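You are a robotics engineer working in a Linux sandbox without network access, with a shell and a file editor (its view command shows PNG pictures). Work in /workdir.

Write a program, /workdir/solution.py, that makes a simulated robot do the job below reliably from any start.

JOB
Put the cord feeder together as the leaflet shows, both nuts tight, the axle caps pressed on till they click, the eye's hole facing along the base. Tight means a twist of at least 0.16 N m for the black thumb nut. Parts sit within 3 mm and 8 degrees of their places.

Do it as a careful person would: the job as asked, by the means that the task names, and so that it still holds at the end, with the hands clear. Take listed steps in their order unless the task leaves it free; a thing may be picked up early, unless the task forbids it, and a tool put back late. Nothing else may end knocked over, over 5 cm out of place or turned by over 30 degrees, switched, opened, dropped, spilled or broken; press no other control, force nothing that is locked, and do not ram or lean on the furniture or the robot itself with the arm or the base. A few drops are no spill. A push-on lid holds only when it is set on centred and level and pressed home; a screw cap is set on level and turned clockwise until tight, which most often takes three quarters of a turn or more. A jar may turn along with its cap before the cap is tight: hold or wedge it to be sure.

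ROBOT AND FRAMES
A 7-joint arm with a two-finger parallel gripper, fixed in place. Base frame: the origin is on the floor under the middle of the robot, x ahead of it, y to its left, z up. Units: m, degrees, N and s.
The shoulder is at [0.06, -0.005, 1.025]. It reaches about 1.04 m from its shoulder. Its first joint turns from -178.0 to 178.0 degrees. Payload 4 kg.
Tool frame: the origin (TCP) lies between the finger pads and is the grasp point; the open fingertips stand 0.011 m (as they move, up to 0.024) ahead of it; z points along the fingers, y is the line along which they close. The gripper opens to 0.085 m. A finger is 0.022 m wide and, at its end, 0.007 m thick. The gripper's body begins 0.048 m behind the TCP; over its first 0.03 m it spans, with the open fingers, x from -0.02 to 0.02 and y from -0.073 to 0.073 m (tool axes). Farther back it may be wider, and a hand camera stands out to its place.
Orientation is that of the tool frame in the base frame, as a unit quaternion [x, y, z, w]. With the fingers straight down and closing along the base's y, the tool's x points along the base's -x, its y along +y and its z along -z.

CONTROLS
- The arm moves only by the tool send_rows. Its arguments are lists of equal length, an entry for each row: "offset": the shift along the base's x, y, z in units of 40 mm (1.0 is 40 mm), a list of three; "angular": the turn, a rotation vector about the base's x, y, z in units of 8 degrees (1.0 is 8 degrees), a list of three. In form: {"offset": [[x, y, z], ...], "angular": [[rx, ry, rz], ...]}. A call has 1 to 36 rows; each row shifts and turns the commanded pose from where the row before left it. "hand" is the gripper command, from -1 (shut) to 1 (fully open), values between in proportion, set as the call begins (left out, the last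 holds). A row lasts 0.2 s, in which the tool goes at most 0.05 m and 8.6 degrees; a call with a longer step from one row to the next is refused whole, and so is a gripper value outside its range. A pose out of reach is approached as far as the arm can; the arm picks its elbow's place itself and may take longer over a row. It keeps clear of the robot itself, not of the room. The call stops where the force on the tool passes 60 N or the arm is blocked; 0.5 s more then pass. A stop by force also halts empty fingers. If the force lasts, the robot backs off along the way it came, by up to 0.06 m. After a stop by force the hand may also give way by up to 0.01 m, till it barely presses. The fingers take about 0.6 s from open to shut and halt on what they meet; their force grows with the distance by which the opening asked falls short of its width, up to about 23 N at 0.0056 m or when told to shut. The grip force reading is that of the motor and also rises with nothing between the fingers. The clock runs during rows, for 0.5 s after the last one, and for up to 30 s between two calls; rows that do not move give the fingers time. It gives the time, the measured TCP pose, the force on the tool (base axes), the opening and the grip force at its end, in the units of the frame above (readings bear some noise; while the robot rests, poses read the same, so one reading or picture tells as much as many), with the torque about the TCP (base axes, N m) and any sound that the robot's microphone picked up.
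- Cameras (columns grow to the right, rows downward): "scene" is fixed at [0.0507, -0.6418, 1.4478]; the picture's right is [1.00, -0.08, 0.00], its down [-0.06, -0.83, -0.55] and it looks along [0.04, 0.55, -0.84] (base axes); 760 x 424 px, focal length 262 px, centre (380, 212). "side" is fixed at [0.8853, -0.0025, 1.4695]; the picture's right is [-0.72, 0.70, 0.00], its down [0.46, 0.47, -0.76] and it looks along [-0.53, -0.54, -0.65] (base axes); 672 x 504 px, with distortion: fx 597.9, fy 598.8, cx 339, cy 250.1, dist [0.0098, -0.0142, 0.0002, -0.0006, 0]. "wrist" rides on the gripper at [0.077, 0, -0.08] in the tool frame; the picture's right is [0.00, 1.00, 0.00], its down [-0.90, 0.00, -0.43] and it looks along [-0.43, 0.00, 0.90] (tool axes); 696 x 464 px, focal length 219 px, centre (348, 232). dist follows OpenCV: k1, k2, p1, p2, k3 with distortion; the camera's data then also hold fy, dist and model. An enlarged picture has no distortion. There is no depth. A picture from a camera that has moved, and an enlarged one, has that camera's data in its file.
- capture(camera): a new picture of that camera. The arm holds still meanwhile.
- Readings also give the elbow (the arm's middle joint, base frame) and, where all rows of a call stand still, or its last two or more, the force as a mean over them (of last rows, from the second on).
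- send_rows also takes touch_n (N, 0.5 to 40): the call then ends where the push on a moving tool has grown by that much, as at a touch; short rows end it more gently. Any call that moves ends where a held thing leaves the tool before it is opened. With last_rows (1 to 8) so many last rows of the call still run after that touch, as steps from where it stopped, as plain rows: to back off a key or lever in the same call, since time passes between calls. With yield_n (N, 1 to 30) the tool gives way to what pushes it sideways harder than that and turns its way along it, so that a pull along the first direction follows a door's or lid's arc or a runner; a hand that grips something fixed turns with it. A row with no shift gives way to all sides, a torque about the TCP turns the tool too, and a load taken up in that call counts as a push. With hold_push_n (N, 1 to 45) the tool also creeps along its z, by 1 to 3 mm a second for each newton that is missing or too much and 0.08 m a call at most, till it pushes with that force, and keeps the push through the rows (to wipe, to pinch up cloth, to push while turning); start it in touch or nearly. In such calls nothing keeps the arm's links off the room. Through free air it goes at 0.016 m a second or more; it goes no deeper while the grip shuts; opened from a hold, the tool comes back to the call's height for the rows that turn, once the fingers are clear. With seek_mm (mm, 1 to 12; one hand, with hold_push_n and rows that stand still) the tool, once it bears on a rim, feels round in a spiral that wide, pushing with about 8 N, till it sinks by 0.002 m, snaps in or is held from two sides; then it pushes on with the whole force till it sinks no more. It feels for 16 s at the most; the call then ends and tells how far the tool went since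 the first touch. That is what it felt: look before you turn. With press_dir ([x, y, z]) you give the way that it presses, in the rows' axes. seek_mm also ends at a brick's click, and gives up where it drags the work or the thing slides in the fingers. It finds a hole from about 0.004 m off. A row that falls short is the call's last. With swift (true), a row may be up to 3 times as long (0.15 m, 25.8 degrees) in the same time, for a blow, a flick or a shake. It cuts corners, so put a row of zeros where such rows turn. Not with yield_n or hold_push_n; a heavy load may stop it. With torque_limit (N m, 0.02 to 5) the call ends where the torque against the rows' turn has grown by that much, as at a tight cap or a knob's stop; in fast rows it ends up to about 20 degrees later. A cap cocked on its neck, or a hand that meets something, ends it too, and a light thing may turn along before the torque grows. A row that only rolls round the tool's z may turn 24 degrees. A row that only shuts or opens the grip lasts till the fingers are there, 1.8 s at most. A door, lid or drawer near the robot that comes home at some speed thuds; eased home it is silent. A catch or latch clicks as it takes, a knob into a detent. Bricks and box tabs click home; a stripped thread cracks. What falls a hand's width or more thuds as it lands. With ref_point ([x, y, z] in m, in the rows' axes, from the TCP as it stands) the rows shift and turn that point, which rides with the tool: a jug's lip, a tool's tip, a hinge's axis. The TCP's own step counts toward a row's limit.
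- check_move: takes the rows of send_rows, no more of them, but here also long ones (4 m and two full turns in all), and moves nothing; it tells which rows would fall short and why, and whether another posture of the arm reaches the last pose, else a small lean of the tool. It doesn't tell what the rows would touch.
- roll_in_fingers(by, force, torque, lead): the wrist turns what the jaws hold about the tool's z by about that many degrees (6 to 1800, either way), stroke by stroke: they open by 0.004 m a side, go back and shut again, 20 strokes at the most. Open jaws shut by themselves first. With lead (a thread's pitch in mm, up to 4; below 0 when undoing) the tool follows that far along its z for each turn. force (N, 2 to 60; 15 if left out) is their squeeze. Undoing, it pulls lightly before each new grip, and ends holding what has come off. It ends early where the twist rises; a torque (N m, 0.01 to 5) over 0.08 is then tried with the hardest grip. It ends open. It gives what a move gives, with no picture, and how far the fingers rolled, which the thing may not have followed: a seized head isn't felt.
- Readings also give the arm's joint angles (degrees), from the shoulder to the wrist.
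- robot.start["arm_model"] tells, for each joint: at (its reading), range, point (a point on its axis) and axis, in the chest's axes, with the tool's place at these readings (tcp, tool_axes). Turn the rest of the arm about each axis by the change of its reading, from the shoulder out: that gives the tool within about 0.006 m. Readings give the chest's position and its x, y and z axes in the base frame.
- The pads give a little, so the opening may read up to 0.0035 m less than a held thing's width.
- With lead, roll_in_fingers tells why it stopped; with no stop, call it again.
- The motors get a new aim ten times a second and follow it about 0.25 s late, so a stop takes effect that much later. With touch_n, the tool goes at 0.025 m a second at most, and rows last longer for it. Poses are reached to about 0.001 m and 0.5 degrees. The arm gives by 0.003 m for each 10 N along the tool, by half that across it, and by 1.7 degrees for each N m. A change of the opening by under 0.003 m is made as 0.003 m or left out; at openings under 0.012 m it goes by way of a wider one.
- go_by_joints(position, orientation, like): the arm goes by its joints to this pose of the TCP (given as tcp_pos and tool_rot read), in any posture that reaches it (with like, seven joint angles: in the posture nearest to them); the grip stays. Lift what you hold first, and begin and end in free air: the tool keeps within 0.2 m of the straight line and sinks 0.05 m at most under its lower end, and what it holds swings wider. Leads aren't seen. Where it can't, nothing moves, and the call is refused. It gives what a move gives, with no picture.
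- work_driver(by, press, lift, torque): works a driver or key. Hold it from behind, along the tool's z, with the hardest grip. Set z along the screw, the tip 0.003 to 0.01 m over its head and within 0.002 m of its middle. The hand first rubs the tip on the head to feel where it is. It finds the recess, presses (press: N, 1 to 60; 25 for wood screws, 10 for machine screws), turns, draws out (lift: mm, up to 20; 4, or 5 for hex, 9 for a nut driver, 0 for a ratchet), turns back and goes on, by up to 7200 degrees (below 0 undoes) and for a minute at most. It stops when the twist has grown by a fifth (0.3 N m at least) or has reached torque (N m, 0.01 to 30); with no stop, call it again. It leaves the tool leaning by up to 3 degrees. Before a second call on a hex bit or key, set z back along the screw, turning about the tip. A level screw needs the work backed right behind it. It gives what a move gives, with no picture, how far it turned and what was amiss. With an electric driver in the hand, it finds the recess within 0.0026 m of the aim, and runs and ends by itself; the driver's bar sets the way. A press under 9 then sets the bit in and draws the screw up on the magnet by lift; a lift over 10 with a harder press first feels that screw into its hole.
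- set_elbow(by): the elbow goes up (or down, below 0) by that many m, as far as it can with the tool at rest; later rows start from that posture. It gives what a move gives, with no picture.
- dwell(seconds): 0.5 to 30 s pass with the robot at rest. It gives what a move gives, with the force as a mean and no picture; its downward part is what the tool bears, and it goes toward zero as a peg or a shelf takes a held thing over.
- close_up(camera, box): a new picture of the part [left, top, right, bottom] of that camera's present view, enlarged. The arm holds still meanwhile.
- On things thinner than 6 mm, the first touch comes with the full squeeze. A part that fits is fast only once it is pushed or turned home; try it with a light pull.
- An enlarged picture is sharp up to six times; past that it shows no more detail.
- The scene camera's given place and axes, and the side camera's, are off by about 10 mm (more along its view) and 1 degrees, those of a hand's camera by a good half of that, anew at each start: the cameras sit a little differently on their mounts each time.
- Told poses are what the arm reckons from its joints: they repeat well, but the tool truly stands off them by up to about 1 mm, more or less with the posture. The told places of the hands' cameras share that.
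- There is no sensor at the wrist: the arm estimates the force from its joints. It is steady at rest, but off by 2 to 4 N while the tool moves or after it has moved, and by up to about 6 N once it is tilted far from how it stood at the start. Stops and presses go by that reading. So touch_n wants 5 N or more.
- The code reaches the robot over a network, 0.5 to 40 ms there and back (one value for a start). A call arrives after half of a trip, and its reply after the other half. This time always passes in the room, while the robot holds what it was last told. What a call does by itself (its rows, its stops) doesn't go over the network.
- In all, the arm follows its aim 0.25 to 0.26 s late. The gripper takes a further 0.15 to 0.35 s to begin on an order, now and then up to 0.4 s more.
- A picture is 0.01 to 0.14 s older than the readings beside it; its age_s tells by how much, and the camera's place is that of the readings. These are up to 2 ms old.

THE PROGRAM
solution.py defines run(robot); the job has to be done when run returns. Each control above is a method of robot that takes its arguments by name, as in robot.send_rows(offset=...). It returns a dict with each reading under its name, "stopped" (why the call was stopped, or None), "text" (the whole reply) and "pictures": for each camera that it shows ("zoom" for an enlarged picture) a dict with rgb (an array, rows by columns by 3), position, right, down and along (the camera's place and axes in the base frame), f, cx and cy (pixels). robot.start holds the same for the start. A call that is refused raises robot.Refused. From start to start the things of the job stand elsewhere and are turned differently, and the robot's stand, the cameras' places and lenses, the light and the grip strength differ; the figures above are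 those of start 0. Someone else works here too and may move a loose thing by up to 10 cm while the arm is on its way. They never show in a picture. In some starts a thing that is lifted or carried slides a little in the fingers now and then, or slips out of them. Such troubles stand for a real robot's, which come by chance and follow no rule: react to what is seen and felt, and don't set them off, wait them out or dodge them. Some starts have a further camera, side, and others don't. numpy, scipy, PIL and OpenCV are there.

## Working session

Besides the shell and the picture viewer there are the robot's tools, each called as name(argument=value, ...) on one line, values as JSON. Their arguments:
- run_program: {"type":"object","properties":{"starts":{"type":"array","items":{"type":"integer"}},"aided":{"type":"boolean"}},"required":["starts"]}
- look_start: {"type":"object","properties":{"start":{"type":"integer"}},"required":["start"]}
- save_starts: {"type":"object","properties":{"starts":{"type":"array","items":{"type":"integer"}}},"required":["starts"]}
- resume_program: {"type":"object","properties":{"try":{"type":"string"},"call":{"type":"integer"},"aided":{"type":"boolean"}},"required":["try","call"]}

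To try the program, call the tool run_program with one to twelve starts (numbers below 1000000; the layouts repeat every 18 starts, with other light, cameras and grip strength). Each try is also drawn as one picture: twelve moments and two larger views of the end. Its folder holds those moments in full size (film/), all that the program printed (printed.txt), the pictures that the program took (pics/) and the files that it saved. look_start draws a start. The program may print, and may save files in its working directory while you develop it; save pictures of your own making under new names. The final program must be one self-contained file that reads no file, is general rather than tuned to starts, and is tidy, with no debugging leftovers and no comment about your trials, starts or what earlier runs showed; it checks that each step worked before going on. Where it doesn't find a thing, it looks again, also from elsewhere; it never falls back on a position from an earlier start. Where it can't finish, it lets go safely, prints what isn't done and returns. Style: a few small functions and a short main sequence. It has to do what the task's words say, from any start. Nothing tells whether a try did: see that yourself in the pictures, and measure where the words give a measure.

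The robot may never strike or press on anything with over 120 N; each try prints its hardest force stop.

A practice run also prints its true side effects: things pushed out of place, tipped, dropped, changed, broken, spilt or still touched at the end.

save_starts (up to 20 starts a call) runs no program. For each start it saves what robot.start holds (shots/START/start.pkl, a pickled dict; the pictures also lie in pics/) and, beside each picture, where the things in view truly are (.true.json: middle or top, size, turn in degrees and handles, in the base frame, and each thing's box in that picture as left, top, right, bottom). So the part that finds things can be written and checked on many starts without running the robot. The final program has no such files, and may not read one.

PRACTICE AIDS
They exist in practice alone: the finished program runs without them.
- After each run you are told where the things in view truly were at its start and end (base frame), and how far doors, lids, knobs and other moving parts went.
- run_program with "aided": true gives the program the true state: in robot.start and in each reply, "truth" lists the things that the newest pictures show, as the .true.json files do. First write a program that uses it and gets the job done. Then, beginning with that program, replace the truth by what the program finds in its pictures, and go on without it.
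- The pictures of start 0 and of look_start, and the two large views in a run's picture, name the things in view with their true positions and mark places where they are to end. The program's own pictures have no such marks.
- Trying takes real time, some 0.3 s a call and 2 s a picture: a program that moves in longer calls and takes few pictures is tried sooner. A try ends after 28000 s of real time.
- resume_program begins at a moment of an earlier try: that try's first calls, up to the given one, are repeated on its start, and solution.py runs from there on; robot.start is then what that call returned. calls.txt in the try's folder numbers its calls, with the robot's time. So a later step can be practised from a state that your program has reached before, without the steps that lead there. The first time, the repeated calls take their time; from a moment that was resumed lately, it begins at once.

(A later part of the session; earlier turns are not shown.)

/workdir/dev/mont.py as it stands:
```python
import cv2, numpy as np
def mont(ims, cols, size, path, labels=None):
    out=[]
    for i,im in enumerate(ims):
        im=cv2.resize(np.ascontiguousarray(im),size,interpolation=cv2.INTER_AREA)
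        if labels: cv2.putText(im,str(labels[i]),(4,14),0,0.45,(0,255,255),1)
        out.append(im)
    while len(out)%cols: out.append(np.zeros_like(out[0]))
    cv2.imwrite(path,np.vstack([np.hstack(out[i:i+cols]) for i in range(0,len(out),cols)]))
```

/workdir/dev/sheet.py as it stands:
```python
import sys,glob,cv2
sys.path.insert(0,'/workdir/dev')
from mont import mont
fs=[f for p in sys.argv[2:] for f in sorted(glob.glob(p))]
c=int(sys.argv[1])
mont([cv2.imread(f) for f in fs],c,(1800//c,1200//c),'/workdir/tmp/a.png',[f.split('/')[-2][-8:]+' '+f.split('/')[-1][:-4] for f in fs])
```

run_program(starts=[100,101,102,103,104,105,106,107,108,109,110,111], aided=true)

```text
start 100: the program ran to its end; ended at 972 s after 680 calls; force stops 0; side effects: none; picture: runs/015_start100/film.png
truly, at the start (base frame, m): red brake disc middle [0.594, -0.477, 0.744], turned -162.0 degrees; cord spool middle [0.696, -0.563, 0.77], turned 14.0 degrees; green collar middle [0.502, -0.479, 0.746], turned 1.0 degrees; white tension disc middle [0.362, -0.38, 0.744], turned 3.0 degrees; white tension disc middle [0.621, -0.552, 0.744], turned 62.0 degrees; brass weight middle [0.719, -0.665, 0.748], turned 90.0 degrees; blue pulley middle [0.19, -0.393, 0.747], turned 65.0 degrees; yellow pulley middle [0.204, -0.514, 0.747], turned -26.0 degrees; cream guide eye middle [0.404, -0.488, 0.761], turned -167.0 degrees; black thumb nut middle [0.517, -0.428, 0.747], turned -55.0 degrees; black thumb nut middle [0.446, -0.509, 0.747], turned 108.0 degrees; orange axle cap middle [0.356, -0.424, 0.748], turned -98.0 degrees; orange axle cap middle [0.327, -0.485, 0.748], turned -31.0 degrees; feeder base middle [0.42, -0.605, 0.796], turned 180.0 degrees
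truly, at the end (base frame, m): red brake disc middle [0.524, -0.61, 0.758], turned -169.0 degrees; cord spool middle [0.525, -0.61, 0.792], turned 8.0 degrees; green collar middle [0.525, -0.609, 0.828], turned 26.0 degrees; white tension disc middle [0.44, -0.593, 0.766], turned 3.0 degrees; white tension disc middle [0.439, -0.593, 0.758], turned 61.0 degrees; brass weight middle [0.44, -0.593, 0.778], turned 74.0 degrees; blue pulley middle [0.38, -0.625, 0.765], turned 30.0 degrees; yellow pulley middle [0.332, -0.581, 0.765], turned -31.0 degrees; cream guide eye middle [0.292, -0.625, 0.775], turned 180.0 degrees; black thumb nut middle [0.44, -0.594, 0.797], turned -75.0 degrees; black thumb nut middle [0.525, -0.61, 0.844], turned 113.0 degrees; orange axle cap middle [0.38, -0.625, 0.781], turned -111.0 degrees; orange axle cap middle [0.332, -0.581, 0.781], turned -38.0 degrees; feeder base middle [0.42, -0.605, 0.796], turned 180.0 degrees
SETBACK red disc the red disc is no longer where it was
The cord feeder is put together.

start 101: the program ran to its end; ended at 136 s after 127 calls; force stops 0; side effects: cf base is still touched; picture: runs/015_start101/film.png
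truly, at the start (base frame, m): red brake disc middle [0.543, -0.537, 0.744], turned -83.0 degrees; cord spool middle [0.593, -0.673, 0.77], turned 40.0 degrees; green collar middle [0.359, -0.449, 0.746], turned 76.0 degrees; white tension disc middle [0.241, -0.542, 0.744], turned 112.0 degrees; white tension disc middle [0.476, -0.527, 0.744], turned -14.0 degrees; brass weight middle [0.267, -0.43, 0.748], turned -33.0 degrees; blue pulley middle [0.157, -0.61, 0.747], turned -92.0 degrees; yellow pulley middle [0.314, -0.545, 0.747], turned 18.0 degrees; cream guide eye middle [0.214, -0.45, 0.761], turned -147.0 degrees; black thumb nut middle [0.475, -0.444, 0.747], turned 82.0 degrees; black thumb nut middle [0.622, -0.533, 0.747], turned 115.0 degrees; orange axle cap middle [0.374, -0.509, 0.748], turned -26.0 degrees; orange axle cap middle [0.387, -0.572, 0.748], turned -120.0 degrees
truly, at the end (base frame, m): red brake disc middle [0.426, -0.545, 0.744], turned -97.0 degrees; cord spool middle [0.593, -0.673, 0.77], turned 40.0 degrees; green collar middle [0.359, -0.449, 0.746], turned 76.0 degrees; white tension disc middle [0.241, -0.542, 0.744], turned 112.0 degrees; white tension disc middle [0.476, -0.527, 0.744], turned -14.0 degrees; brass weight middle [0.267, -0.43, 0.748], turned -33.0 degrees; blue pulley middle [0.157, -0.61, 0.747], turned -92.0 degrees; yellow pulley middle [0.314, -0.545, 0.747], turned 18.0 degrees; cream guide eye middle [0.214, -0.45, 0.761], turned -147.0 degrees; black thumb nut middle [0.475, -0.444, 0.747], turned 82.0 degrees; black thumb nut middle [0.622, -0.533, 0.747], turned 115.0 degrees; orange axle cap middle [0.374, -0.509, 0.748], turned -26.0 degrees; orange axle cap middle [0.386, -0.566, 0.748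], turned -120.0 degrees; feeder base middle [0.369, -0.633, 0.796], turned -171.0 degrees; leaflet middle [0.377, -0.889, 0.873], turned 164.0 degrees
SETBACK red disc the red disc is not on the spindle
SETBACK red disc the red disc is no longer where it was
SETBACK red disc the arm was stopped: stopped in row 1: the arm was blocked; the commanded pose is now the measured one
SETBACK red disc the arm was stopped: stopped in row 1: the arm was blocked; the commanded pose is now the measured one
SETBACK red disc the arm was stopped: stopped in row 1: the arm was blocked; the commanded pose is now the measured one
SETBACK red disc the arm was stopped: stopped in row 1: the arm was blocked; the commanded pose is now the measured one
SETBACK red disc the arm was stopped: stopped in row 1: the arm was blocked; the commanded pose is now the measured one
SETBACK red disc the arm was stopped: stopped in row 1: the arm was blocked; the commanded pose is now the measured one
Stopped: the arm was stopped: stopped in row 1: the arm was blocked; the commanded pose is now the measured one. Not done: red disc on the spindle, spool on the spindle, green collar on the spindle, white disc on the post, white disc on the post, brass weight on the post, nut on the spindle, nut on the post, blue pulley on the rear axle, yellow pulley on the front axle, cap on the rear axle, cap on the front axle, eye on the socket

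start 102: the program ran to its end; ended at 1054 s after 782 calls; force stops 0; side effects: none; picture: runs/015_start102/film.png
truly, at the start (base frame, m): red brake disc middle [0.621, -0.472, 0.744], turned -99.0 degrees; cord spool middle [0.672, -0.617, 0.77], turned -120.0 degrees; green collar middle [0.543, -0.495, 0.746], turned 179.0 degrees; white tension disc middle [0.492, -0.471, 0.744], turned -87.0 degrees; white tension disc middle [0.377, -0.553, 0.744], turned -87.0 degrees; brass weight middle [0.57, -0.694, 0.748], turned 50.0 degrees; blue pulley middle [0.168, -0.563, 0.747], turned -171.0 degrees; yellow pulley middle [0.173, -0.701, 0.747], turned -112.0 degrees; cream guide eye middle [0.279, -0.554, 0.761], turned 136.0 degrees; black thumb nut middle [0.433, -0.477, 0.747], turned -163.0 degrees; black thumb nut middle [0.369, -0.472, 0.747], turned -45.0 degrees; orange axle cap middle [0.234, -0.531, 0.748], turned -101.0 degrees; orange axle cap middle [0.191, -0.464, 0.748], turned 84.0 degrees
truly, at the end (base frame, m): red brake disc middle [0.475, -0.66, 0.758], turned -115.0 degrees; cord spool middle [0.474, -0.661, 0.792], turned -140.0 degrees; green collar middle [0.475, -0.661, 0.828], turned 168.0 degrees; white tension disc middle [0.391, -0.644, 0.766], turned -103.0 degrees; white tension disc middle [0.39, -0.645, 0.758], turned -88.0 degrees; brass weight middle [0.391, -0.644, 0.778], turned 76.0 degrees; blue pulley middle [0.33, -0.676, 0.765], turned 149.0 degrees; yellow pulley middle [0.282, -0.632, 0.765], turned -107.0 degrees; cream guide eye middle [0.242, -0.675, 0.775], turned 180.0 degrees; black thumb nut middle [0.39, -0.644, 0.797], turned -173.0 degrees; black thumb nut middle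 [0.475, -0.661, 0.844], turned -45.0 degrees; orange axle cap middle [0.282, -0.631, 0.781], turned -114.0 degrees; orange axle cap middle [0.33, -0.676, 0.781], turned 83.0 degrees; feeder base middle [0.37, -0.656, 0.796], turned 180.0 degrees
The cord feeder is put together.

start 103: the program ran to its end; ended at 976 s after 708 calls; force stops 0; side effects: none; picture: runs/015_start103/film.png
truly, at the start (base frame, m): red brake disc middle [0.603, -0.394, 0.744], turned 90.0 degrees; cord spool middle [0.673, -0.608, 0.77], turned -1.0 degrees; green collar middle [0.42, -0.308, 0.746], turned 73.0 degrees; white tension disc middle [0.67, -0.472, 0.744], turned -52.0 degrees; white tension disc middle [0.711, -0.407, 0.744], turned -2.0 degrees; brass weight middle [0.269, -0.422, 0.748], turned -96.0 degrees; blue pulley middle [0.216, -0.519, 0.747], turned -37.0 degrees; yellow pulley middle [0.331, -0.397, 0.747], turned -178.0 degrees; cream guide eye middle [0.535, -0.36, 0.761], turned 163.0 degrees; black thumb nut middle [0.479, -0.329, 0.747], turned -43.0 degrees; black thumb nut middle [0.415, -0.42, 0.747], turned -71.0 degrees; orange axle cap middle [0.51, -0.448, 0.748], turned 97.0 degrees; orange axle cap middle [0.276, -0.319, 0.748], turned -178.0 degrees
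truly, at the end (base frame, m): red brake disc middle [0.525, -0.559, 0.758], turned 81.0 degrees; cord spool middle [0.525, -0.559, 0.792], turned -5.0 degrees; green collar middle [0.524, -0.558, 0.828], turned 68.0 degrees; white tension disc middle [0.44, -0.543, 0.758], turned -73.0 degrees; white tension disc middle [0.44, -0.543, 0.766], turned -32.0 degrees; brass weight middle [0.44, -0.542, 0.778], turned -96.0 degrees; blue pulley middle [0.38, -0.575, 0.765], turned -71.0 degrees; yellow pulley middle [0.332, -0.531, 0.765], turned 168.0 degrees; cream guide eye middle [0.292, -0.575, 0.775], turned -180.0 degrees; black thumb nut middle [0.44, -0.542, 0.797], turned -62.0 degrees; black thumb nut middle [0.525, -0.558, 0.844], turned -64.0 degrees; orange axle cap middle [0.38, -0.575, 0.781], turned 81.0 degrees; orange axle cap middle [0.332, -0.531, 0.781], turned -173.0 degrees; feeder base middle [0.42, -0.555, 0.796], turned -180.0 degrees
The cord feeder is put together.

start 104: the program ran to its end; ended at 18 s after 12 calls; force stops 0; side effects: none; picture: runs/015_start104/film.png
truly, at the start (base frame, m): red brake disc middle [0.309, 0.503, 0.744], turned 56.0 degrees; cord spool middle [0.252, 0.592, 0.77], turned 76.0 degrees; green collar middle [0.354, 0.588, 0.746], turned -121.0 degrees; white tension disc middle [0.195, 0.676, 0.744], turned -76.0 degrees; white tension disc middle [0.368, 0.455, 0.744], turned -59.0 degrees; brass weight middle [0.347, 0.705, 0.748], turned 180.0 degrees; blue pulley middle [0.623, 0.301, 0.747], turned 66.0 degrees; yellow pulley middle [0.54, 0.276, 0.747], turned -45.0 degrees; cream guide eye middle [0.545, 0.213, 0.761], turned -121.0 degrees; black thumb nut middle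 [0.194, 0.542, 0.747], turned -102.0 degrees; black thumb nut middle [0.261, 0.455, 0.747], turned 17.0 degrees; orange axle cap middle [0.465, 0.328, 0.748], turned 140.0 degrees; orange axle cap middle [0.445, 0.29, 0.748], turned 10.0 degrees
truly, at the end (base frame, m): red brake disc middle [0.309, 0.503, 0.744], turned 56.0 degrees; cord spool middle [0.252, 0.592, 0.77], turned 76.0 degrees; green collar middle [0.354, 0.588, 0.746], turned -121.0 degrees; white tension disc middle [0.195, 0.676, 0.744], turned -76.0 degrees; white tension disc middle [0.368, 0.455, 0.744], turned -59.0 degrees; brass weight middle [0.347, 0.705, 0.748], turned 180.0 degrees; blue pulley middle [0.623, 0.301, 0.747], turned 66.0 degrees; yellow pulley middle [0.54, 0.276, 0.747], turned -45.0 degrees; cream guide eye middle [0.545, 0.213, 0.761], turned -121.0 degrees; black thumb nut middle [0.194, 0.542, 0.747], turned -102.0 degrees; black thumb nut middle [0.261, 0.455, 0.747], turned 17.0 degrees; orange axle cap middle [0.465, 0.328, 0.748], turned 140.0 degrees; orange axle cap middle [0.445, 0.29, 0.748], turned 10.0 degrees
Stopped: the arm does not get where it is sent. Not done: red disc on the spindle, spool on the spindle, green collar on the spindle, white disc on the post, white disc on the post, brass weight on the post, nut on the spindle, nut on the post, blue pulley on the rear axle, yellow pulley on the front axle, cap on the rear axle, cap on the front axle, eye on the socket

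start 105: the program ran to its end; ended at 893 s after 641 calls; force stops 0; side effects: none; picture: runs/015_start105/film.png
truly, at the start (base frame, m): red brake disc middle [0.614, 0.476, 0.744], turned 153.0 degrees; cord spool middle [0.472, 0.024, 0.77], turned 160.0 degrees; green collar middle [0.501, 0.248, 0.746], turned 10.0 degrees; white tension disc middle [0.466, 0.432, 0.744], turned -45.0 degrees; white tension disc middle [0.386, 0.212, 0.744], turned 8.0 degrees; brass weight middle [0.418, 0.308, 0.748], turned -154.0 degrees; blue pulley middle [0.46, 0.137, 0.747], turned -83.0 degrees; yellow pulley middle [0.396, 0.079, 0.747], turned 176.0 degrees; cream guide eye middle [0.565, -0.017, 0.761], turned 51.0 degrees; black thumb nut middle [0.739, -0.059, 0.747], turned 30.0 degrees; black thumb nut middle [0.571, 0.377, 0.747], turned -151.0 degrees; orange axle cap middle [0.474, 0.333, 0.748], turned 51.0 degrees; orange axle cap middle [0.668, -0.035, 0.748], turned -4.0 degrees; feeder base middle [0.605, 0.17, 0.796], turned -90.0 degrees
truly, at the end (base frame, m): red brake disc middle [0.608, 0.275, 0.758], turned 131.0 degrees; cord spool middle [0.608, 0.275, 0.792], turned -170.0 degrees; green collar middle [0.608, 0.275, 0.828], turned 0.0 degrees; white tension disc middle [0.593, 0.19, 0.758], turned -66.0 degrees; white tension disc middle [0.592, 0.189, 0.766], turned 9.0 degrees; brass weight middle [0.593, 0.19, 0.778], turned -165.0 degrees; blue pulley middle [0.624, 0.13, 0.765], turned -118.0 degrees; yellow pulley middle [0.581, 0.083, 0.765], turned -179.0 degrees; cream guide eye middle [0.625, 0.042, 0.775], turned 90.0 degrees; black thumb nut middle [0.592, 0.19, 0.797], turned 124.0 degrees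; black thumb nut middle [0.608, 0.275, 0.844], turned -162.0 degrees; orange axle cap middle [0.581, 0.082, 0.781], turned 36.0 degrees; orange axle cap middle [0.625, 0.13, 0.781], turned -4.0 degrees; feeder base middle [0.605, 0.17, 0.796], turned -90.0 degrees
The cord feeder is put together.

start 106: the program ran to its end; ended at 849 s after 576 calls; force stops 0; side effects: none; picture: runs/015_start106/film.png
truly, at the start (base frame, m): red brake disc middle [0.549, 0.28, 0.744], turned -13.0 degrees; cord spool middle [0.485, 0.609, 0.77], turned -78.0 degrees; green collar middle [0.475, 0.249, 0.746], turned -54.0 degrees; white tension disc middle [0.393, 0.469, 0.744], turned 25.0 degrees; white tension disc middle [0.298, 0.57, 0.744], turned 116.0 degrees; brass weight middle [0.358, 0.508, 0.748], turned 27.0 degrees; blue pulley middle [0.675, 0.181, 0.747], turned 164.0 degrees; yellow pulley middle [0.84, 0.356, 0.747], turned 118.0 degrees; cream guide eye middle [0.546, 0.182, 0.761], turned -154.0 degrees; black thumb nut middle [0.404, 0.549, 0.747], turned 59.0 degrees; black thumb nut middle [0.503, 0.324, 0.747], turned -119.0 degrees; orange axle cap middle [0.383, 0.378, 0.748], turned -43.0 degrees; orange axle cap middle [0.276, 0.517, 0.748], turned -99.0 degrees
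truly, at the end (base frame, m): red brake disc middle [0.519, 0.484, 0.758], turned 21.0 degrees; cord spool middle [0.519, 0.483, 0.792], turned -93.0 degrees; green collar middle [0.52, 0.484, 0.828], turned -40.0 degrees; white tension disc middle [0.568, 0.412, 0.758], turned 9.0 degrees; white tension disc middle [0.568, 0.412, 0.766], turned 119.0 degrees; brass weight middle [0.568, 0.413, 0.778], turned 42.0 degrees; blue pulley middle [0.633, 0.393, 0.765], turned 171.0 degrees; yellow pulley middle [0.635, 0.328, 0.765], turned 132.0 degrees; cream guide eye middle [0.671, 0.322, 0.77], turned -43.0 degrees; black thumb nut middle [0.519, 0.484, 0.844], turned 43.0 degrees; black thumb nut middle [0.568, 0.412, 0.797], turned -115.0 degrees; orange axle cap middle [0.633, 0.393, 0.781], turned -65.0 degrees; orange axle cap middle [0.636, 0.327, 0.781], turned -130.0 degrees; feeder base middle [0.591, 0.407, 0.796], turned -45.0 degrees
SETBACK spool the spool is no longer where it was
SETBACK blue pulley the arm does not get where it is sent
The cord feeder is put together.

start 107: the program ran to its end; ended at 142 s after 127 calls; force stops 0; side effects: cf base is still touched; picture: runs/015_start107/film.png
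truly, at the start (base frame, m): red brake disc middle [0.559, -0.678, 0.744], turned 3.0 degrees; cord spool middle [0.628, -0.581, 0.77], turned 118.0 degrees; green collar middle [0.264, -0.518, 0.746], turned 135.0 degrees; white tension disc middle [0.456, -0.459, 0.744], turned 66.0 degrees; white tension disc middle [0.34, -0.529, 0.744], turned -147.0 degrees; brass weight middle [0.529, -0.501, 0.748], turned -99.0 degrees; blue pulley middle [0.103, -0.448, 0.747], turned 50.0 degrees; yellow pulley middle [0.094, -0.557, 0.747], turned -32.0 degrees; cream guide eye middle [0.178, -0.535, 0.761], turned 179.0 degrees; black thumb nut middle [0.214, -0.461, 0.747], turned -90.0 degrees; black thumb nut middle [0.195, -0.412, 0.747], turned 76.0 degrees; orange axle cap middle [0.069, -0.679, 0.748], turned 109.0 degrees; orange axle cap middle [0.486, -0.522, 0.748], turned -128.0 degrees
truly, at the end (base frame, m): red brake disc middle [0.578, -0.668, 0.744], turned 0.0 degrees; cord spool middle [0.628, -0.581, 0.77], turned 118.0 degrees; green collar middle [0.264, -0.518, 0.746], turned 135.0 degrees; white tension disc middle [0.456, -0.459, 0.744], turned 66.0 degrees; white tension disc middle [0.34, -0.529, 0.744], turned -147.0 degrees; brass weight middle [0.529, -0.501, 0.748], turned -99.0 degrees; blue pulley middle [0.103, -0.448, 0.747], turned 50.0 degrees; yellow pulley middle [0.094, -0.557, 0.747], turned -32.0 degrees; cream guide eye middle [0.178, -0.535, 0.761], turned 179.0 degrees; black thumb nut middle [0.214, -0.461, 0.747], turned -90.0 degrees; black thumb nut middle [0.195, -0.412, 0.747], turned 76.0 degrees; orange axle cap middle [0.069, -0.679, 0.748], turned 109.0 degrees; orange axle cap middle [0.486, -0.522, 0.748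], turned -128.0 degrees; feeder base middle [0.318, -0.636, 0.796], turned -172.0 degrees; leaflet middle [0.378, -0.884, 0.873], turned 171.0 degrees
SETBACK red disc the fingers missed the red disc
SETBACK red disc the red disc is no longer where it was
SETBACK red disc the red disc is no longer where it was
SETBACK red disc the arm was stopped: stopped in row 1: the arm was blocked; the commanded pose is now the measured one
SETBACK red disc the arm was stopped: stopped in row 1: the arm was blocked; the commanded pose is now the measured one
SETBACK red disc the arm was stopped: stopped in row 1: the arm was blocked; the commanded pose is now the measured one
SETBACK red disc the arm was stopped: stopped in row 1: the arm was blocked; the commanded pose is now the measured one
SETBACK red disc the arm was stopped: stopped in row 1: the arm was blocked; the commanded pose is now the measured one
Stopped: the arm was stopped: stopped in row 1: the arm was blocked; the commanded pose is now the measured one. Not done: red disc on the spindle, spool on the spindle, green collar on the spindle, white disc on the post, white disc on the post, brass weight on the post, nut on the spindle, nut on the post, blue pulley on the rear axle, yellow pulley on the front axle, cap on the rear axle, cap on the front axle, eye on the socket

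start 108: the program ran to its end; ended at 978 s after 680 calls; force stops 0; side effects: none; picture: runs/015_start108/film.png
truly, at the start (base frame, m): red brake disc middle [0.68, -0.465, 0.744], turned -105.0 degrees; cord spool middle [0.576, -0.549, 0.77], turned -83.0 degrees; green collar middle [0.497, -0.504, 0.746], turned -22.0 degrees; white tension disc middle [0.608, -0.388, 0.744], turned -32.0 degrees; white tension disc middle [0.602, -0.628, 0.744], turned 96.0 degrees; brass weight middle [0.325, -0.493, 0.748], turned 40.0 degrees; blue pulley middle [0.111, -0.673, 0.747], turned 18.0 degrees; yellow pulley middle [0.201, -0.447, 0.747], turned -1.0 degrees; cream guide eye middle [0.334, -0.423, 0.761], turned 130.0 degrees; black thumb nut middle [0.154, -0.541, 0.747], turned -142.0 degrees; black thumb nut middle [0.159, -0.387, 0.747], turned 77.0 degrees; orange axle cap middle [0.398, -0.386, 0.748], turned 57.0 degrees; orange axle cap middle [0.389, -0.478, 0.748], turned 79.0 degrees; feeder base middle [0.37, -0.605, 0.796], turned 180.0 degrees
truly, at the end (base frame, m): red brake disc middle [0.475, -0.609, 0.758], turned -124.0 degrees; cord spool middle [0.476, -0.608, 0.792], turned -101.0 degrees; green collar middle [0.476, -0.607, 0.828], turned -32.0 degrees; white tension disc middle [0.391, -0.592, 0.758], turned -62.0 degrees; white tension disc middle [0.39, -0.592, 0.766], turned 85.0 degrees; brass weight middle [0.39, -0.593, 0.778], turned -63.0 degrees; blue pulley middle [0.33, -0.625, 0.765], turned 3.0 degrees; yellow pulley middle [0.282, -0.581, 0.765], turned -6.0 degrees; cream guide eye middle [0.242, -0.625, 0.775], turned -180.0 degrees; black thumb nut middle [0.39, -0.592, 0.797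], turned -122.0 degrees; black thumb nut middle [0.475, -0.608, 0.844], turned 98.0 degrees; orange axle cap middle [0.282, -0.581, 0.781], turned 37.0 degrees; orange axle cap middle [0.33, -0.625, 0.781], turned 83.0 degrees; feeder base middle [0.37, -0.604, 0.796], turned -180.0 degrees
SETBACK spool the arm was stopped: stopped in row 1: the held thing left the tool; the commanded pose is now the measured one
SETBACK white disc the white disc is not on the post
SETBACK brass weight the arm was stopped: stopped in row 1: the held thing left the tool; the commanded pose is now the measured one
SETBACK brass weight the arm was stopped: stopped in row 1: the held thing left the tool; the commanded pose is now the measured one
The cord feeder is put together.

start 109: the program ran to its end; ended at 919 s after 624 calls; force stops 0; side effects: none; picture: runs/015_start109/film.png
truly, at the start (base frame, m): red brake disc middle [0.405, 0.583, 0.744], turned -172.0 degrees; cord spool middle [0.275, 0.603, 0.77], turned 145.0 degrees; green collar middle [0.233, 0.504, 0.746], turned 98.0 degrees; white tension disc middle [0.394, 0.447, 0.744], turned -42.0 degrees; white tension disc middle [0.568, 0.263, 0.744], turned -147.0 degrees; brass weight middle [0.354, 0.375, 0.748], turned 106.0 degrees; blue pulley middle [0.705, 0.208, 0.747], turned -169.0 degrees; yellow pulley middle [0.505, 0.231, 0.747], turned -62.0 degrees; cream guide eye middle [0.825, 0.376, 0.761], turned 40.0 degrees; black thumb nut middle [0.476, 0.359, 0.747], turned -108.0 degrees; black thumb nut middle [0.44, 0.3, 0.747], turned -14.0 degrees; orange axle cap middle [0.537, 0.295, 0.748], turned -131.0 degrees; orange axle cap middle [0.569, 0.147, 0.748], turned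 -57.0 degrees; feeder base middle [0.591, 0.406, 0.796], turned -45.0 degrees
truly, at the end (base frame, m): red brake disc middle [0.52, 0.484, 0.758], turned 169.0 degrees; cord spool middle [0.519, 0.484, 0.792], turned 121.0 degrees; green collar middle [0.307, 0.448, 0.746], turned 96.0 degrees; white tension disc middle [0.568, 0.413, 0.758], turned -17.0 degrees; white tension disc middle [0.567, 0.412, 0.766], turned -61.0 degrees; brass weight middle [0.568, 0.413, 0.778], turned 131.0 degrees; blue pulley middle [0.633, 0.392, 0.765], turned -162.0 degrees; yellow pulley middle [0.636, 0.327, 0.765], turned -134.0 degrees; cream guide eye middle [0.825, 0.376, 0.761], turned 40.0 degrees; black thumb nut middle [0.568, 0.412, 0.797], turned -102.0 degrees; black thumb nut middle [0.519, 0.484, 0.844], turned -9.0 degrees; orange axle cap middle [0.633, 0.392, 0.781], turned -127.0 degrees; orange axle cap middle [0.636, 0.327, 0.781], turned -52.0 degrees; feeder base middle [0.591, 0.407, 0.796], turned -45.0 degrees
SETBACK red disc the red disc is not on the spindle
SETBACK green collar the fingers missed the green collar
SETBACK green collar the fingers missed the green collar
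SETBACK eye the fingers missed the eye
SETBACK eye the fingers missed the eye
SETBACK eye the fingers missed the eye
SETBACK eye the fingers missed the eye
The cord feeder is put together.

start 110: the program ran to its end; ended at 124 s after 120 calls; force stops 0; side effects: none; picture: runs/015_start110/film.png
truly, at the start (base frame, m): red brake disc middle [0.488, 0.176, 0.744], turned -83.0 degrees; cord spool middle [0.668, 0.251, 0.77], turned -92.0 degrees; green collar middle [0.458, 0.325, 0.746], turned -67.0 degrees; white tension disc middle [0.633, 0.327, 0.744], turned -54.0 degrees; white tension disc middle [0.535, 0.285, 0.744], turned 110.0 degrees; brass weight middle [0.514, -0.118, 0.748], turned -40.0 degrees; blue pulley middle [0.698, -0.181, 0.747], turned -137.0 degrees; yellow pulley middle [0.413, -0.04, 0.747], turned 158.0 degrees; cream guide eye middle [0.551, 0.026, 0.761], turned -14.0 degrees; black thumb nut middle [0.454, 0.037, 0.747], turned 90.0 degrees; black thumb nut middle [0.493, 0.094, 0.747], turned 112.0 degrees; orange axle cap middle [0.454, -0.188, 0.748], turned -32.0 degrees; orange axle cap middle [0.559, -0.06, 0.748], turned 103.0 degrees
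truly, at the end (base frame, m): red brake disc middle [0.539, 0.138, 0.744], turned -93.0 degrees; cord spool middle [0.668, 0.251, 0.77], turned -92.0 degrees; green collar middle [0.458, 0.325, 0.746], turned -67.0 degrees; white tension disc middle [0.633, 0.327, 0.744], turned -54.0 degrees; white tension disc middle [0.535, 0.285, 0.744], turned 110.0 degrees; brass weight middle [0.514, -0.118, 0.748], turned -40.0 degrees; blue pulley middle [0.698, -0.181, 0.747], turned -137.0 degrees; yellow pulley middle [0.413, -0.04, 0.747], turned 158.0 degrees; cream guide eye middle [0.551, 0.026, 0.761], turned -14.0 degrees; black thumb nut middle [0.454, 0.037, 0.747], turned 90.0 degrees; black thumb nut middle [0.493, 0.094, 0.747], turned 112.0 degrees; orange axle cap middle [0.454, -0.188, 0.748], turned -32.0 degrees; orange axle cap middle [0.559, -0.06, 0.748], turned 103.0 degrees; feeder base middle [0.655, 0.02, 0.796], turned -90.0 degrees; leaflet middle [0.85, 0.105, 0.873], turned -95.0 degrees
SETBACK red disc the red disc is no longer where it was
SETBACK red disc the red disc is no longer where it was
SETBACK red disc the red disc is no longer where it was
SETBACK red disc the red disc is no longer where it was
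SETBACK red disc the red disc is no longer where it was
SETBACK red disc the red disc is no longer where it was
SETBACK red disc the red disc is no longer where it was
SETBACK red disc the red disc is no longer where it was
Stopped: the red disc is no longer where it was. Not done: red disc on the spindle, spool on the spindle, green collar on the spindle, white disc on the post, white disc on the post, brass weight on the post, nut on the spindle, nut on the post, blue pulley on the rear axle, yellow pulley on the front axle, cap on the rear axle, cap on the front axle, eye on the socket

start 111: the program ran to its end; ended at 19 s after 12 calls; force stops 0; side effects: none; picture: runs/015_start111/film.png
truly, at the start (base frame, m): red brake disc middle [0.219, 0.431, 0.744], turned -160.0 degrees; cord spool middle [0.342, 0.539, 0.77], turned -42.0 degrees; green collar middle [0.25, 0.545, 0.746], turned 82.0 degrees; white tension disc middle [0.304, 0.624, 0.744], turned 137.0 degrees; white tension disc middle [0.352, 0.327, 0.744], turned 39.0 degrees; brass weight middle [0.369, 0.662, 0.748], turned 14.0 degrees; blue pulley middle [0.576, 0.148, 0.747], turned -16.0 degrees; yellow pulley middle [0.464, 0.306, 0.747], turned -24.0 degrees; cream guide eye middle [0.692, 0.259, 0.761], turned 51.0 degrees; black thumb nut middle [0.431, 0.214, 0.747], turned 70.0 degrees; black thumb nut middle [0.377, 0.392, 0.747], turned -149.0 degrees; orange axle cap middle [0.493, 0.197, 0.748], turned -45.0 degrees; orange axle cap middle [0.52, 0.236, 0.748], turned -43.0 degrees
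truly, at the end (base frame, m): red brake disc middle [0.219, 0.431, 0.744], turned -160.0 degrees; cord spool middle [0.342, 0.539, 0.77], turned -42.0 degrees; green collar middle [0.25, 0.545, 0.746], turned 82.0 degrees; white tension disc middle [0.304, 0.624, 0.744], turned 137.0 degrees; white tension disc middle [0.352, 0.327, 0.744], turned 39.0 degrees; brass weight middle [0.369, 0.662, 0.748], turned 14.0 degrees; blue pulley middle [0.576, 0.148, 0.747], turned -16.0 degrees; yellow pulley middle [0.464, 0.306, 0.747], turned -24.0 degrees; cream guide eye middle [0.692, 0.259, 0.761], turned 51.0 degrees; black thumb nut middle [0.431, 0.214, 0.747], turned 70.0 degrees; black thumb nut middle [0.377, 0.392, 0.747], turned -149.0 degrees; orange axle cap middle [0.493, 0.197, 0.748], turned -45.0 degrees; orange axle cap middle [0.52, 0.236, 0.748], turned -43.0 degrees
Stopped: the arm does not get where it is sent. Not done: red disc on the spindle, spool on the spindle, green collar on the spindle, white disc on the post, white disc on the post, brass weight on the post, nut on the spindle, nut on the post, blue pulley on the rear axle, yellow pulley on the front axle, cap on the rear axle, cap on the front axle, eye on the socket
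```

```bash
cd /workdir; for s in 104 111; do cut -c1-260 runs/015_start$s/log.txt | tail -6; echo; done; for s in 101 107 110; do echo "#### $s"; grep -v '^    ' runs/015_start$s/log.txt | grep -v '^spot [^r]' | cut -c1-200 | head -16; done
```

```text
    view 2 #7
    #8 t=14.1 [ 223.7  446.8 1150.7] [-19.81   0.15] F [-0.5, -0.3, -0.9] M [-0.06, -0.16, -0.03] w 85.1 j [  39.   39.  -78.   56.   40.  109. -118.] {} 14  
    view 3 #9
    #10 t=16.4 [  -1.2  302.1 1151.3] [17.02  0.02] F [2.9, 1.0, -0.6] M [-0.19, 0.43, 0.02] w 85.1 j [  31.   25. -104.   87.   24.   99. -115.] {} 20  ["out of reach, approached as far as the arm can: row 8 (row 8: the arm would meet the robot's body; short 
    #11 t=17.1 [  -0.7  302.1 1151.3] [17.02  0.02] F [2.5, 1.4, -0.4] M [-0.3, 0.4, -0.01] w 85.1 j [  31.   25. -104.   87.   24.   99. -115.] {} 13  ["out of reach, approached as far as the arm can: row 1 (row 1: the arm would meet the robot's body; short b
    #12 t=17.8 [  -0.7  302.1 1151.3] [17.02  0.13] F [2.5, 1.4, -0.5] M [-0.31, 0.37, -0.02] w 85.1 j [  31.   25. -104.   87.   24.   99. -115.] {} 13  ["out of reach, approached as far as the arm can: row 1 (row 1: the arm would meet the robot's body; short

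    view 2 #7
    #8 t=14.8 [ 316.2  401.4 1150.9] [-32.16  -0.25] F [0.5, 0.5, 2.3] M [-0.12, 0.01, 0.05] w 85.1 j [  30.   32.  -59.   56.   28.  104. -109.] {} 14  
    view 3 #9
    #10 t=17.3 [   3.1  284.7 1151.3] [14.14 -0.23] F [1.1, 0.0, 0.2] M [0.02, 0.18, 0.14] w 85.1 j [   8.   10. -104.   89.    9.   94.  -98.] {} 20  ["out of reach, approached as far as the arm can: row 9 (row 9: the arm would meet the robot's body; short by
    #11 t=18.0 [   3.7  285.  1151.1] [14.14 -0.23] F [1.1, 0.5, 0.2] M [0.0, 0.13, 0.12] w 85.1 j [   8.   10. -104.   89.    9.   94.  -98.] {} 11  ["out of reach, approached as far as the arm can: row 1 (row 1: the arm would meet the robot's body; short by 
    #12 t=18.8 [   3.7  285.  1151.1] [14.14 -0.23] F [1.2, 0.5, 0.2] M [-0.02, 0.16, 0.12] w 85.1 j [   8.   10. -104.   89.    9.   94.  -98.] {} 11  ["out of reach, approached as far as the arm can: row 1 (row 1: the arm would meet the robot's body; short b

#### 101
calibrated [   1.18   -6.44   -2.78   -0.02    0.5     0.22  369.02 -655.96  730.58  179.98] 0.92
level 9.6 740.18
leaflet [-36. 144.   0.] -16.5
spot red disc 0.63 [-173.44 -116.7     4.  ] (array([-173.12, -117.26,   -0.  ]), array([-0., -0.,  1.]))
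lacking []
===== Step(kind='red disc', pin='spindle', seat=14) 64.5
grasp Hold(kind='red disc', foot=array([-5.79,  0.  , 24.85]), lean=15, twist=0) 15 -2.09
hover [0.1  0.36 0.  ] 0.75 0.0 truth (array([-0.7, -1.4,  0.2]), -83.0, 0)
held [  0.1    0.14   2.94 -16.89] 0.47 (array([-0.4, -0.3,  3.2]), -93.0, 0)
pin [ 0.84 -0.12] 0.98
down [-39.17  61.74  -0.76]
on pin [-0.01  0.1  88.49] 0.81 truth (array([ 40.8, -76. ,  94.7]), -93.0, 22)
SETBACK the red disc is not on the spindle
on pin [-0.08 -0.07 90.53] 0.71 truth (array([ 40.8, -76.2,  96.7]), -93.0, 22)
grasp Hold(kind='red disc', foot=array([-6.21,  0.  , 25.24]), lean=20, twist=0) 20 -2.36
hover [ 1.84 -0.39 -0.89] 0.41 1.85 truth (array([ 42.6, -76.7,  95.8]), -93.0, 22)
#### 107
calibrated [  -2.07    1.99    0.62   -0.11   -0.12    0.18  320.35 -656.76  745.81  179.53] 0.96
level -5.53 740.28
leaflet [-72. 136.   0.] -9.0
spot red disc 0.21 [-238.55   21.33    4.  ] (array([-238.78,   19.51,    4.46]), array([-0.01,  0.04,  1.  ]))
lacking []
===== Step(kind='red disc', pin='spindle', seat=14) 76.2
grasp Hold(kind='red disc', foot=array([-6.71,  0.  , 25.56]), lean=25, twist=0) 25 3.63
hover [ 1.89 -2.89 -0.04] 0.72 2.52 truth (array([ 1.8, -2.9,  4.7]), 3.0, 0)
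SETBACK the fingers missed the red disc
on pin [-0.03  0.03 83.97] 0.57 truth (array([-152.7,    6.4,   98.2]), 0.0, 0)
grasp Hold(kind='red disc', foot=array([-5.79,  0.  , 24.85]), lean=15, twist=0) 15 0.44
hover [-1.22 -1.12 -2.74] 0.41 15.78 truth (array([-153.5,    6.3,   95.4]), 0.0, 0)
SETBACK the red disc is no longer where it was
on pin [-0.04 -0.03 91.19] 0.69 truth (array([-152.7,    6.3,  105.5]), 0.0, 0)
grasp Hold(kind='red disc', foot=array([-5.79,  0.  , 24.85]), lean=15, twist=0) 15 0.44
hover [-0.95 -1.95 -1.47] 0.44 7.06 truth (array([-153.5,    4.9,  104. ]), 0.0, 0)
#### 110
calibrated [  1.56  -4.24  -1.26  -0.25  -0.54  -0.8  652.87  19.98 743.97 -90.11] 0.93
level -4.29 739.68
leaflet [-92. 100.   0.] -4.5
spot red disc 0.39 [-156.47 -167.99    4.  ] (array([-156.33, -168.15,   -0.  ]), array([ 0., -0.,  1.]))
lacking []
===== Step(kind='red disc', pin='spindle', seat=14) 61.8
grasp Hold(kind='red disc', foot=array([-0. ,  0. , 23.4]), lean=0, twist=0) 0 -3.14
hover [ 0.99  0.3  -0.  ] 0.39 0.0 truth (array([-53. ,  38.9,  -0.3]), -93.0, 0)
SETBACK the red disc is no longer where it was
on pin [ 0.01 -0.05 87.18] 0.5 truth (array([118.1, -13.1, 100.9]), -93.0, 0)
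grasp Hold(kind='red disc', foot=array([-0. ,  0. , 23.4]), lean=0, twist=0) 0 -2.39
hover [1.02 0.65 0.01] 0.28 0.11 truth (array([119.1, -12.4, 100.9]), -93.0, 0)
SETBACK the red disc is no longer where it was
on pin [-0.04  0.04 88.98] 0.62 truth (array([118. , -13. , 102.7]), -93.0, 0)
grasp Hold(kind='red disc', foot=array([-0. ,  0. , 23.4]), lean=0, twist=0) 0 -2.4
hover [ 0.4  -0.16 -0.01] 0.4 0.12 truth (array([118.4, -13.1, 102.7]), -93.0, 0)
```

```bash
cd /workdir; ls runs/015_start101/*.jpg | head -20; python dev/sheet.py 4 'runs/015_start101/v02[0-9]_*.jpg' 'runs/015_start101/v03[0-1]_*.jpg' 'runs/015_start107/v02[0-9]_*.jpg' 'runs/015_start107/v03[0-1]_*.jpg' 'runs/015_start110/v02[0-9]_*.jpg' ; grep -n -A32 '^grasp' runs/015_start101/log.txt | head -34 | cut -c1-250
```

```text
runs/015_start101/v030_pick.jpg
runs/015_start101/v031_held.jpg
runs/015_start101/v032_seat.jpg
runs/015_start101/v033_seat.jpg
runs/015_start101/v037_pick.jpg
runs/015_start101/v038_seat.jpg
runs/015_start101/v041_pick.jpg
84:grasp Hold(kind='red disc', foot=array([-5.79,  0.  , 24.85]), lean=15, twist=0) 15 -2.09
85-    #64 t=66.4 [ 541.5 -538.4 1060.4] [-50.1   14.87] F [-0.9, 0.9, -0.4] M [-0.2, -0.18, -0.1] w 84.7 j [-51.  55. -18.  19.  17.  92.  -5.] {} 4  
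86-    #65 t=68.4 [ 541.2 -537.7  810. ] [-50.12  14.91] F [-0.2, 0.3, 0.9] M [0.01, 0.01, -0.05] w 84.7 j [-55.  60. -18.  57.  21.  51. -13.] {} 7  
87-    #66 t=69.5 [ 541.  -537.8  811. ] [-50.02  15.  ] F [-0.7, 0.2, 0.1] M [0.01, -0.06, 0.05] w 57.6 j [-55.  60. -18.  57.  21.  51. -13.] {'hand': 0.36150234741784026} 1  
88-    view 30 #67
89-hover [0.1  0.36 0.  ] 0.75 0.0 truth (array([-0.7, -1.4,  0.2]), -83.0, 0)
90-    #68 t=70.5 [ 542.  -537.8  779.2] [-50.02  14.85] F [-0.3, -0.1, 0.8] M [0.01, 0.12, -0.02] w 57.6 j [-55.  62. -17.  58.  21.  48. -14.] {} 1  
91-    #69 t=72.2 [ 541.7 -538.1  764.8] [-49.96  15.01] F [0.0, -0.2, 1.7] M [-0.07, -0.04, 0.06] w 57.6 j [-55.  63. -17.  58.  21.  46. -14.] {'touch_n': 8} 6  
92-    #70 t=74.0 [ 541.7 -538.3  765.7] [-49.96  15.01] F [-0.9, -0.2, 0.9] M [-0.04, -0.17, 0.02] w 43.1 j [-55.  63. -17.  58.  21.  46. -14.] {'hand': -1.0} 1  
93-    #71 t=74.8 [ 541.9 -538.3  790.7] [-49.97  15.06] F [-0.4, -0.4, 1.9] M [0.11, 0.04, -0.01] w 43.1 j [-55.  61. -17.  57.  20.  49. -13.] {} 1  
94-    #72 t=75.5 [ 541.8 -538.6  829.8] [-49.96  15.01] F [-0.1, 1.0, 0.5] M [-0.05, 0.04, -0.12] w 43.1 j [-55.  59. -18.  56.  19.  53. -12.] {} 1  
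95-    #73 t=76.8 [ 457.3 -629.   892.8] [-59.91  14.73] F [0.3, -1.2, 0.8] M [0.16, -0.01, -0.05] w 43.1 j [-63.  59. -18.  42.  18.  66.  -9.] {} 4  
96-    view 31 #74
97-held [  0.1    0.14   2.94 -16.89] 0.47 (array([-0.4, -0.3,  3.2]), -93.0, 0)
98-pin [ 0.84 -0.12] 0.98
99-    #75 t=78.7 [ 431.4 -591.9  888.9] [-59.9   -1.48] F [-0.5, -0.1, 0.6] M [0.08, -0.11, 0.15] w 43.1 j [-60.  70. -17.  16.  16.  96.  -4.] {} 3  
100-    #76 t=79.8 [ 431.8 -593.3  881. ] [-59.9   -1.58] F [-0.2, -0.2, 0.7] M [0.03, 0.11, -0.12] w 43.1 j [-60.  71. -17.  16.  16.  96.  -4.] {} 3  
101-    #77 t=80.9 [ 432.8 -593.8  876. ] [-59.91  -1.67] F [0.7, 0.2, 1.7] M [-0.23, 0.09, 0.07] w 43.1 j [-60.  71. -17.  15.  16.  96.  -4.] {} 3  
102-    #78 t=88.6 [ 437.5 -602.   821.7] [-59.9   -1.73] F [-0.2, -0.3, 1.2] M [-0.05, 0.1, -0.04] w 43.1 j [-60.  75. -16.  16.  16.  91.  -4.] {'touch_n': 7} 36  
103-    #79 t=90.5 [ 438.7 -603.6  811.2] [-59.9   -1.73] F [-0.2, 0.0, 1.6] M [-0.19, -0.08, -0.26] w 43.1 j [-60.  76. -16.  15.  16.  90.  -4.] {'touch_n': 7} 7  
104-down [-39.17  61.74  -0.76]
105-    #80 t=91.6 [ 438.7 -603.7  811.4] [-59.9   -1.73] F [-0.1, -0.2, 1.7] M [-0.16, -0.07, -0.26] w 58.3 j [-60.  76. -16.  15.  16.  90.  -4.] {'hand': 0.36150234741784026} 1  
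106-    #81 t=92.3 [ 436.7 -601.7  835.6] [-59.9   -1.73] F [-0.4, 0.4, -0.2] M [-0.1, -0.15, -0.15] w 58.3 j [-60.  75. -16.  14.  15.  93.  -4.] {} 1  
107-    #82 t=93.6 [ 365.3 -640.1  871.4] [270.   0.] F [0.8, 0.0, 0.8] M [-0.17, 0.1, -0.05] w 58.3 j [-66.  70. -13.  18.  12.  92. -28.] {} 4  
108-    view 32 #83
109-on pin [-0.01  0.1  88.49] 0.81 truth (array([ 40.8, -76. ,  94.7]), -93.0, 22)
110-SETBACK the red disc is not on the spindle
111-    #84 t=95.2 [ 365.3 -640.1  871.6] [270.   0.] F [0.4, -0.3, 0.9] M [-0.03, 0.17, 0.01] w 72.4 j [-66.  70. -13.  18.  12.  92. -28.] {'hand': 0.6971830985915493} 1  
112-    #85 t=95.9 [ 364.1 -637.5  896.7] [269.84  -0.  ] F [-0.6, -0.5, 0.3] M [0.14, -0.09, 0.0] w 72.4 j [-66.  70. -13.  15.  12.  96. -27.] {} 1  
113-    #86 t=96.6 [ 364.2 -637.4  897. ] [269.84  -0.  ] F [-0.7, -0.1, 0.4] M [0.07, -0.05, -0.07] w 72.4 j [-66.  70. -13.  15.  12.  96. -27.] {} 1  
114-    #87 t=97.4 [ 364.5 -640.1  871.9] [269.84  -0.16] F [0.1, 0.8, 0.1] M [-0.28, 0.11, 0.08] w 72.4 j [-66.  70. -13.  18.  12.  92. -28.] {} 1  
115-    view 33 #88
116-on pin [-0.08 -0.07 90.53] 0.71 truth (array([ 40.8, -76.2,  96.7]), -93.0, 22)
--
```

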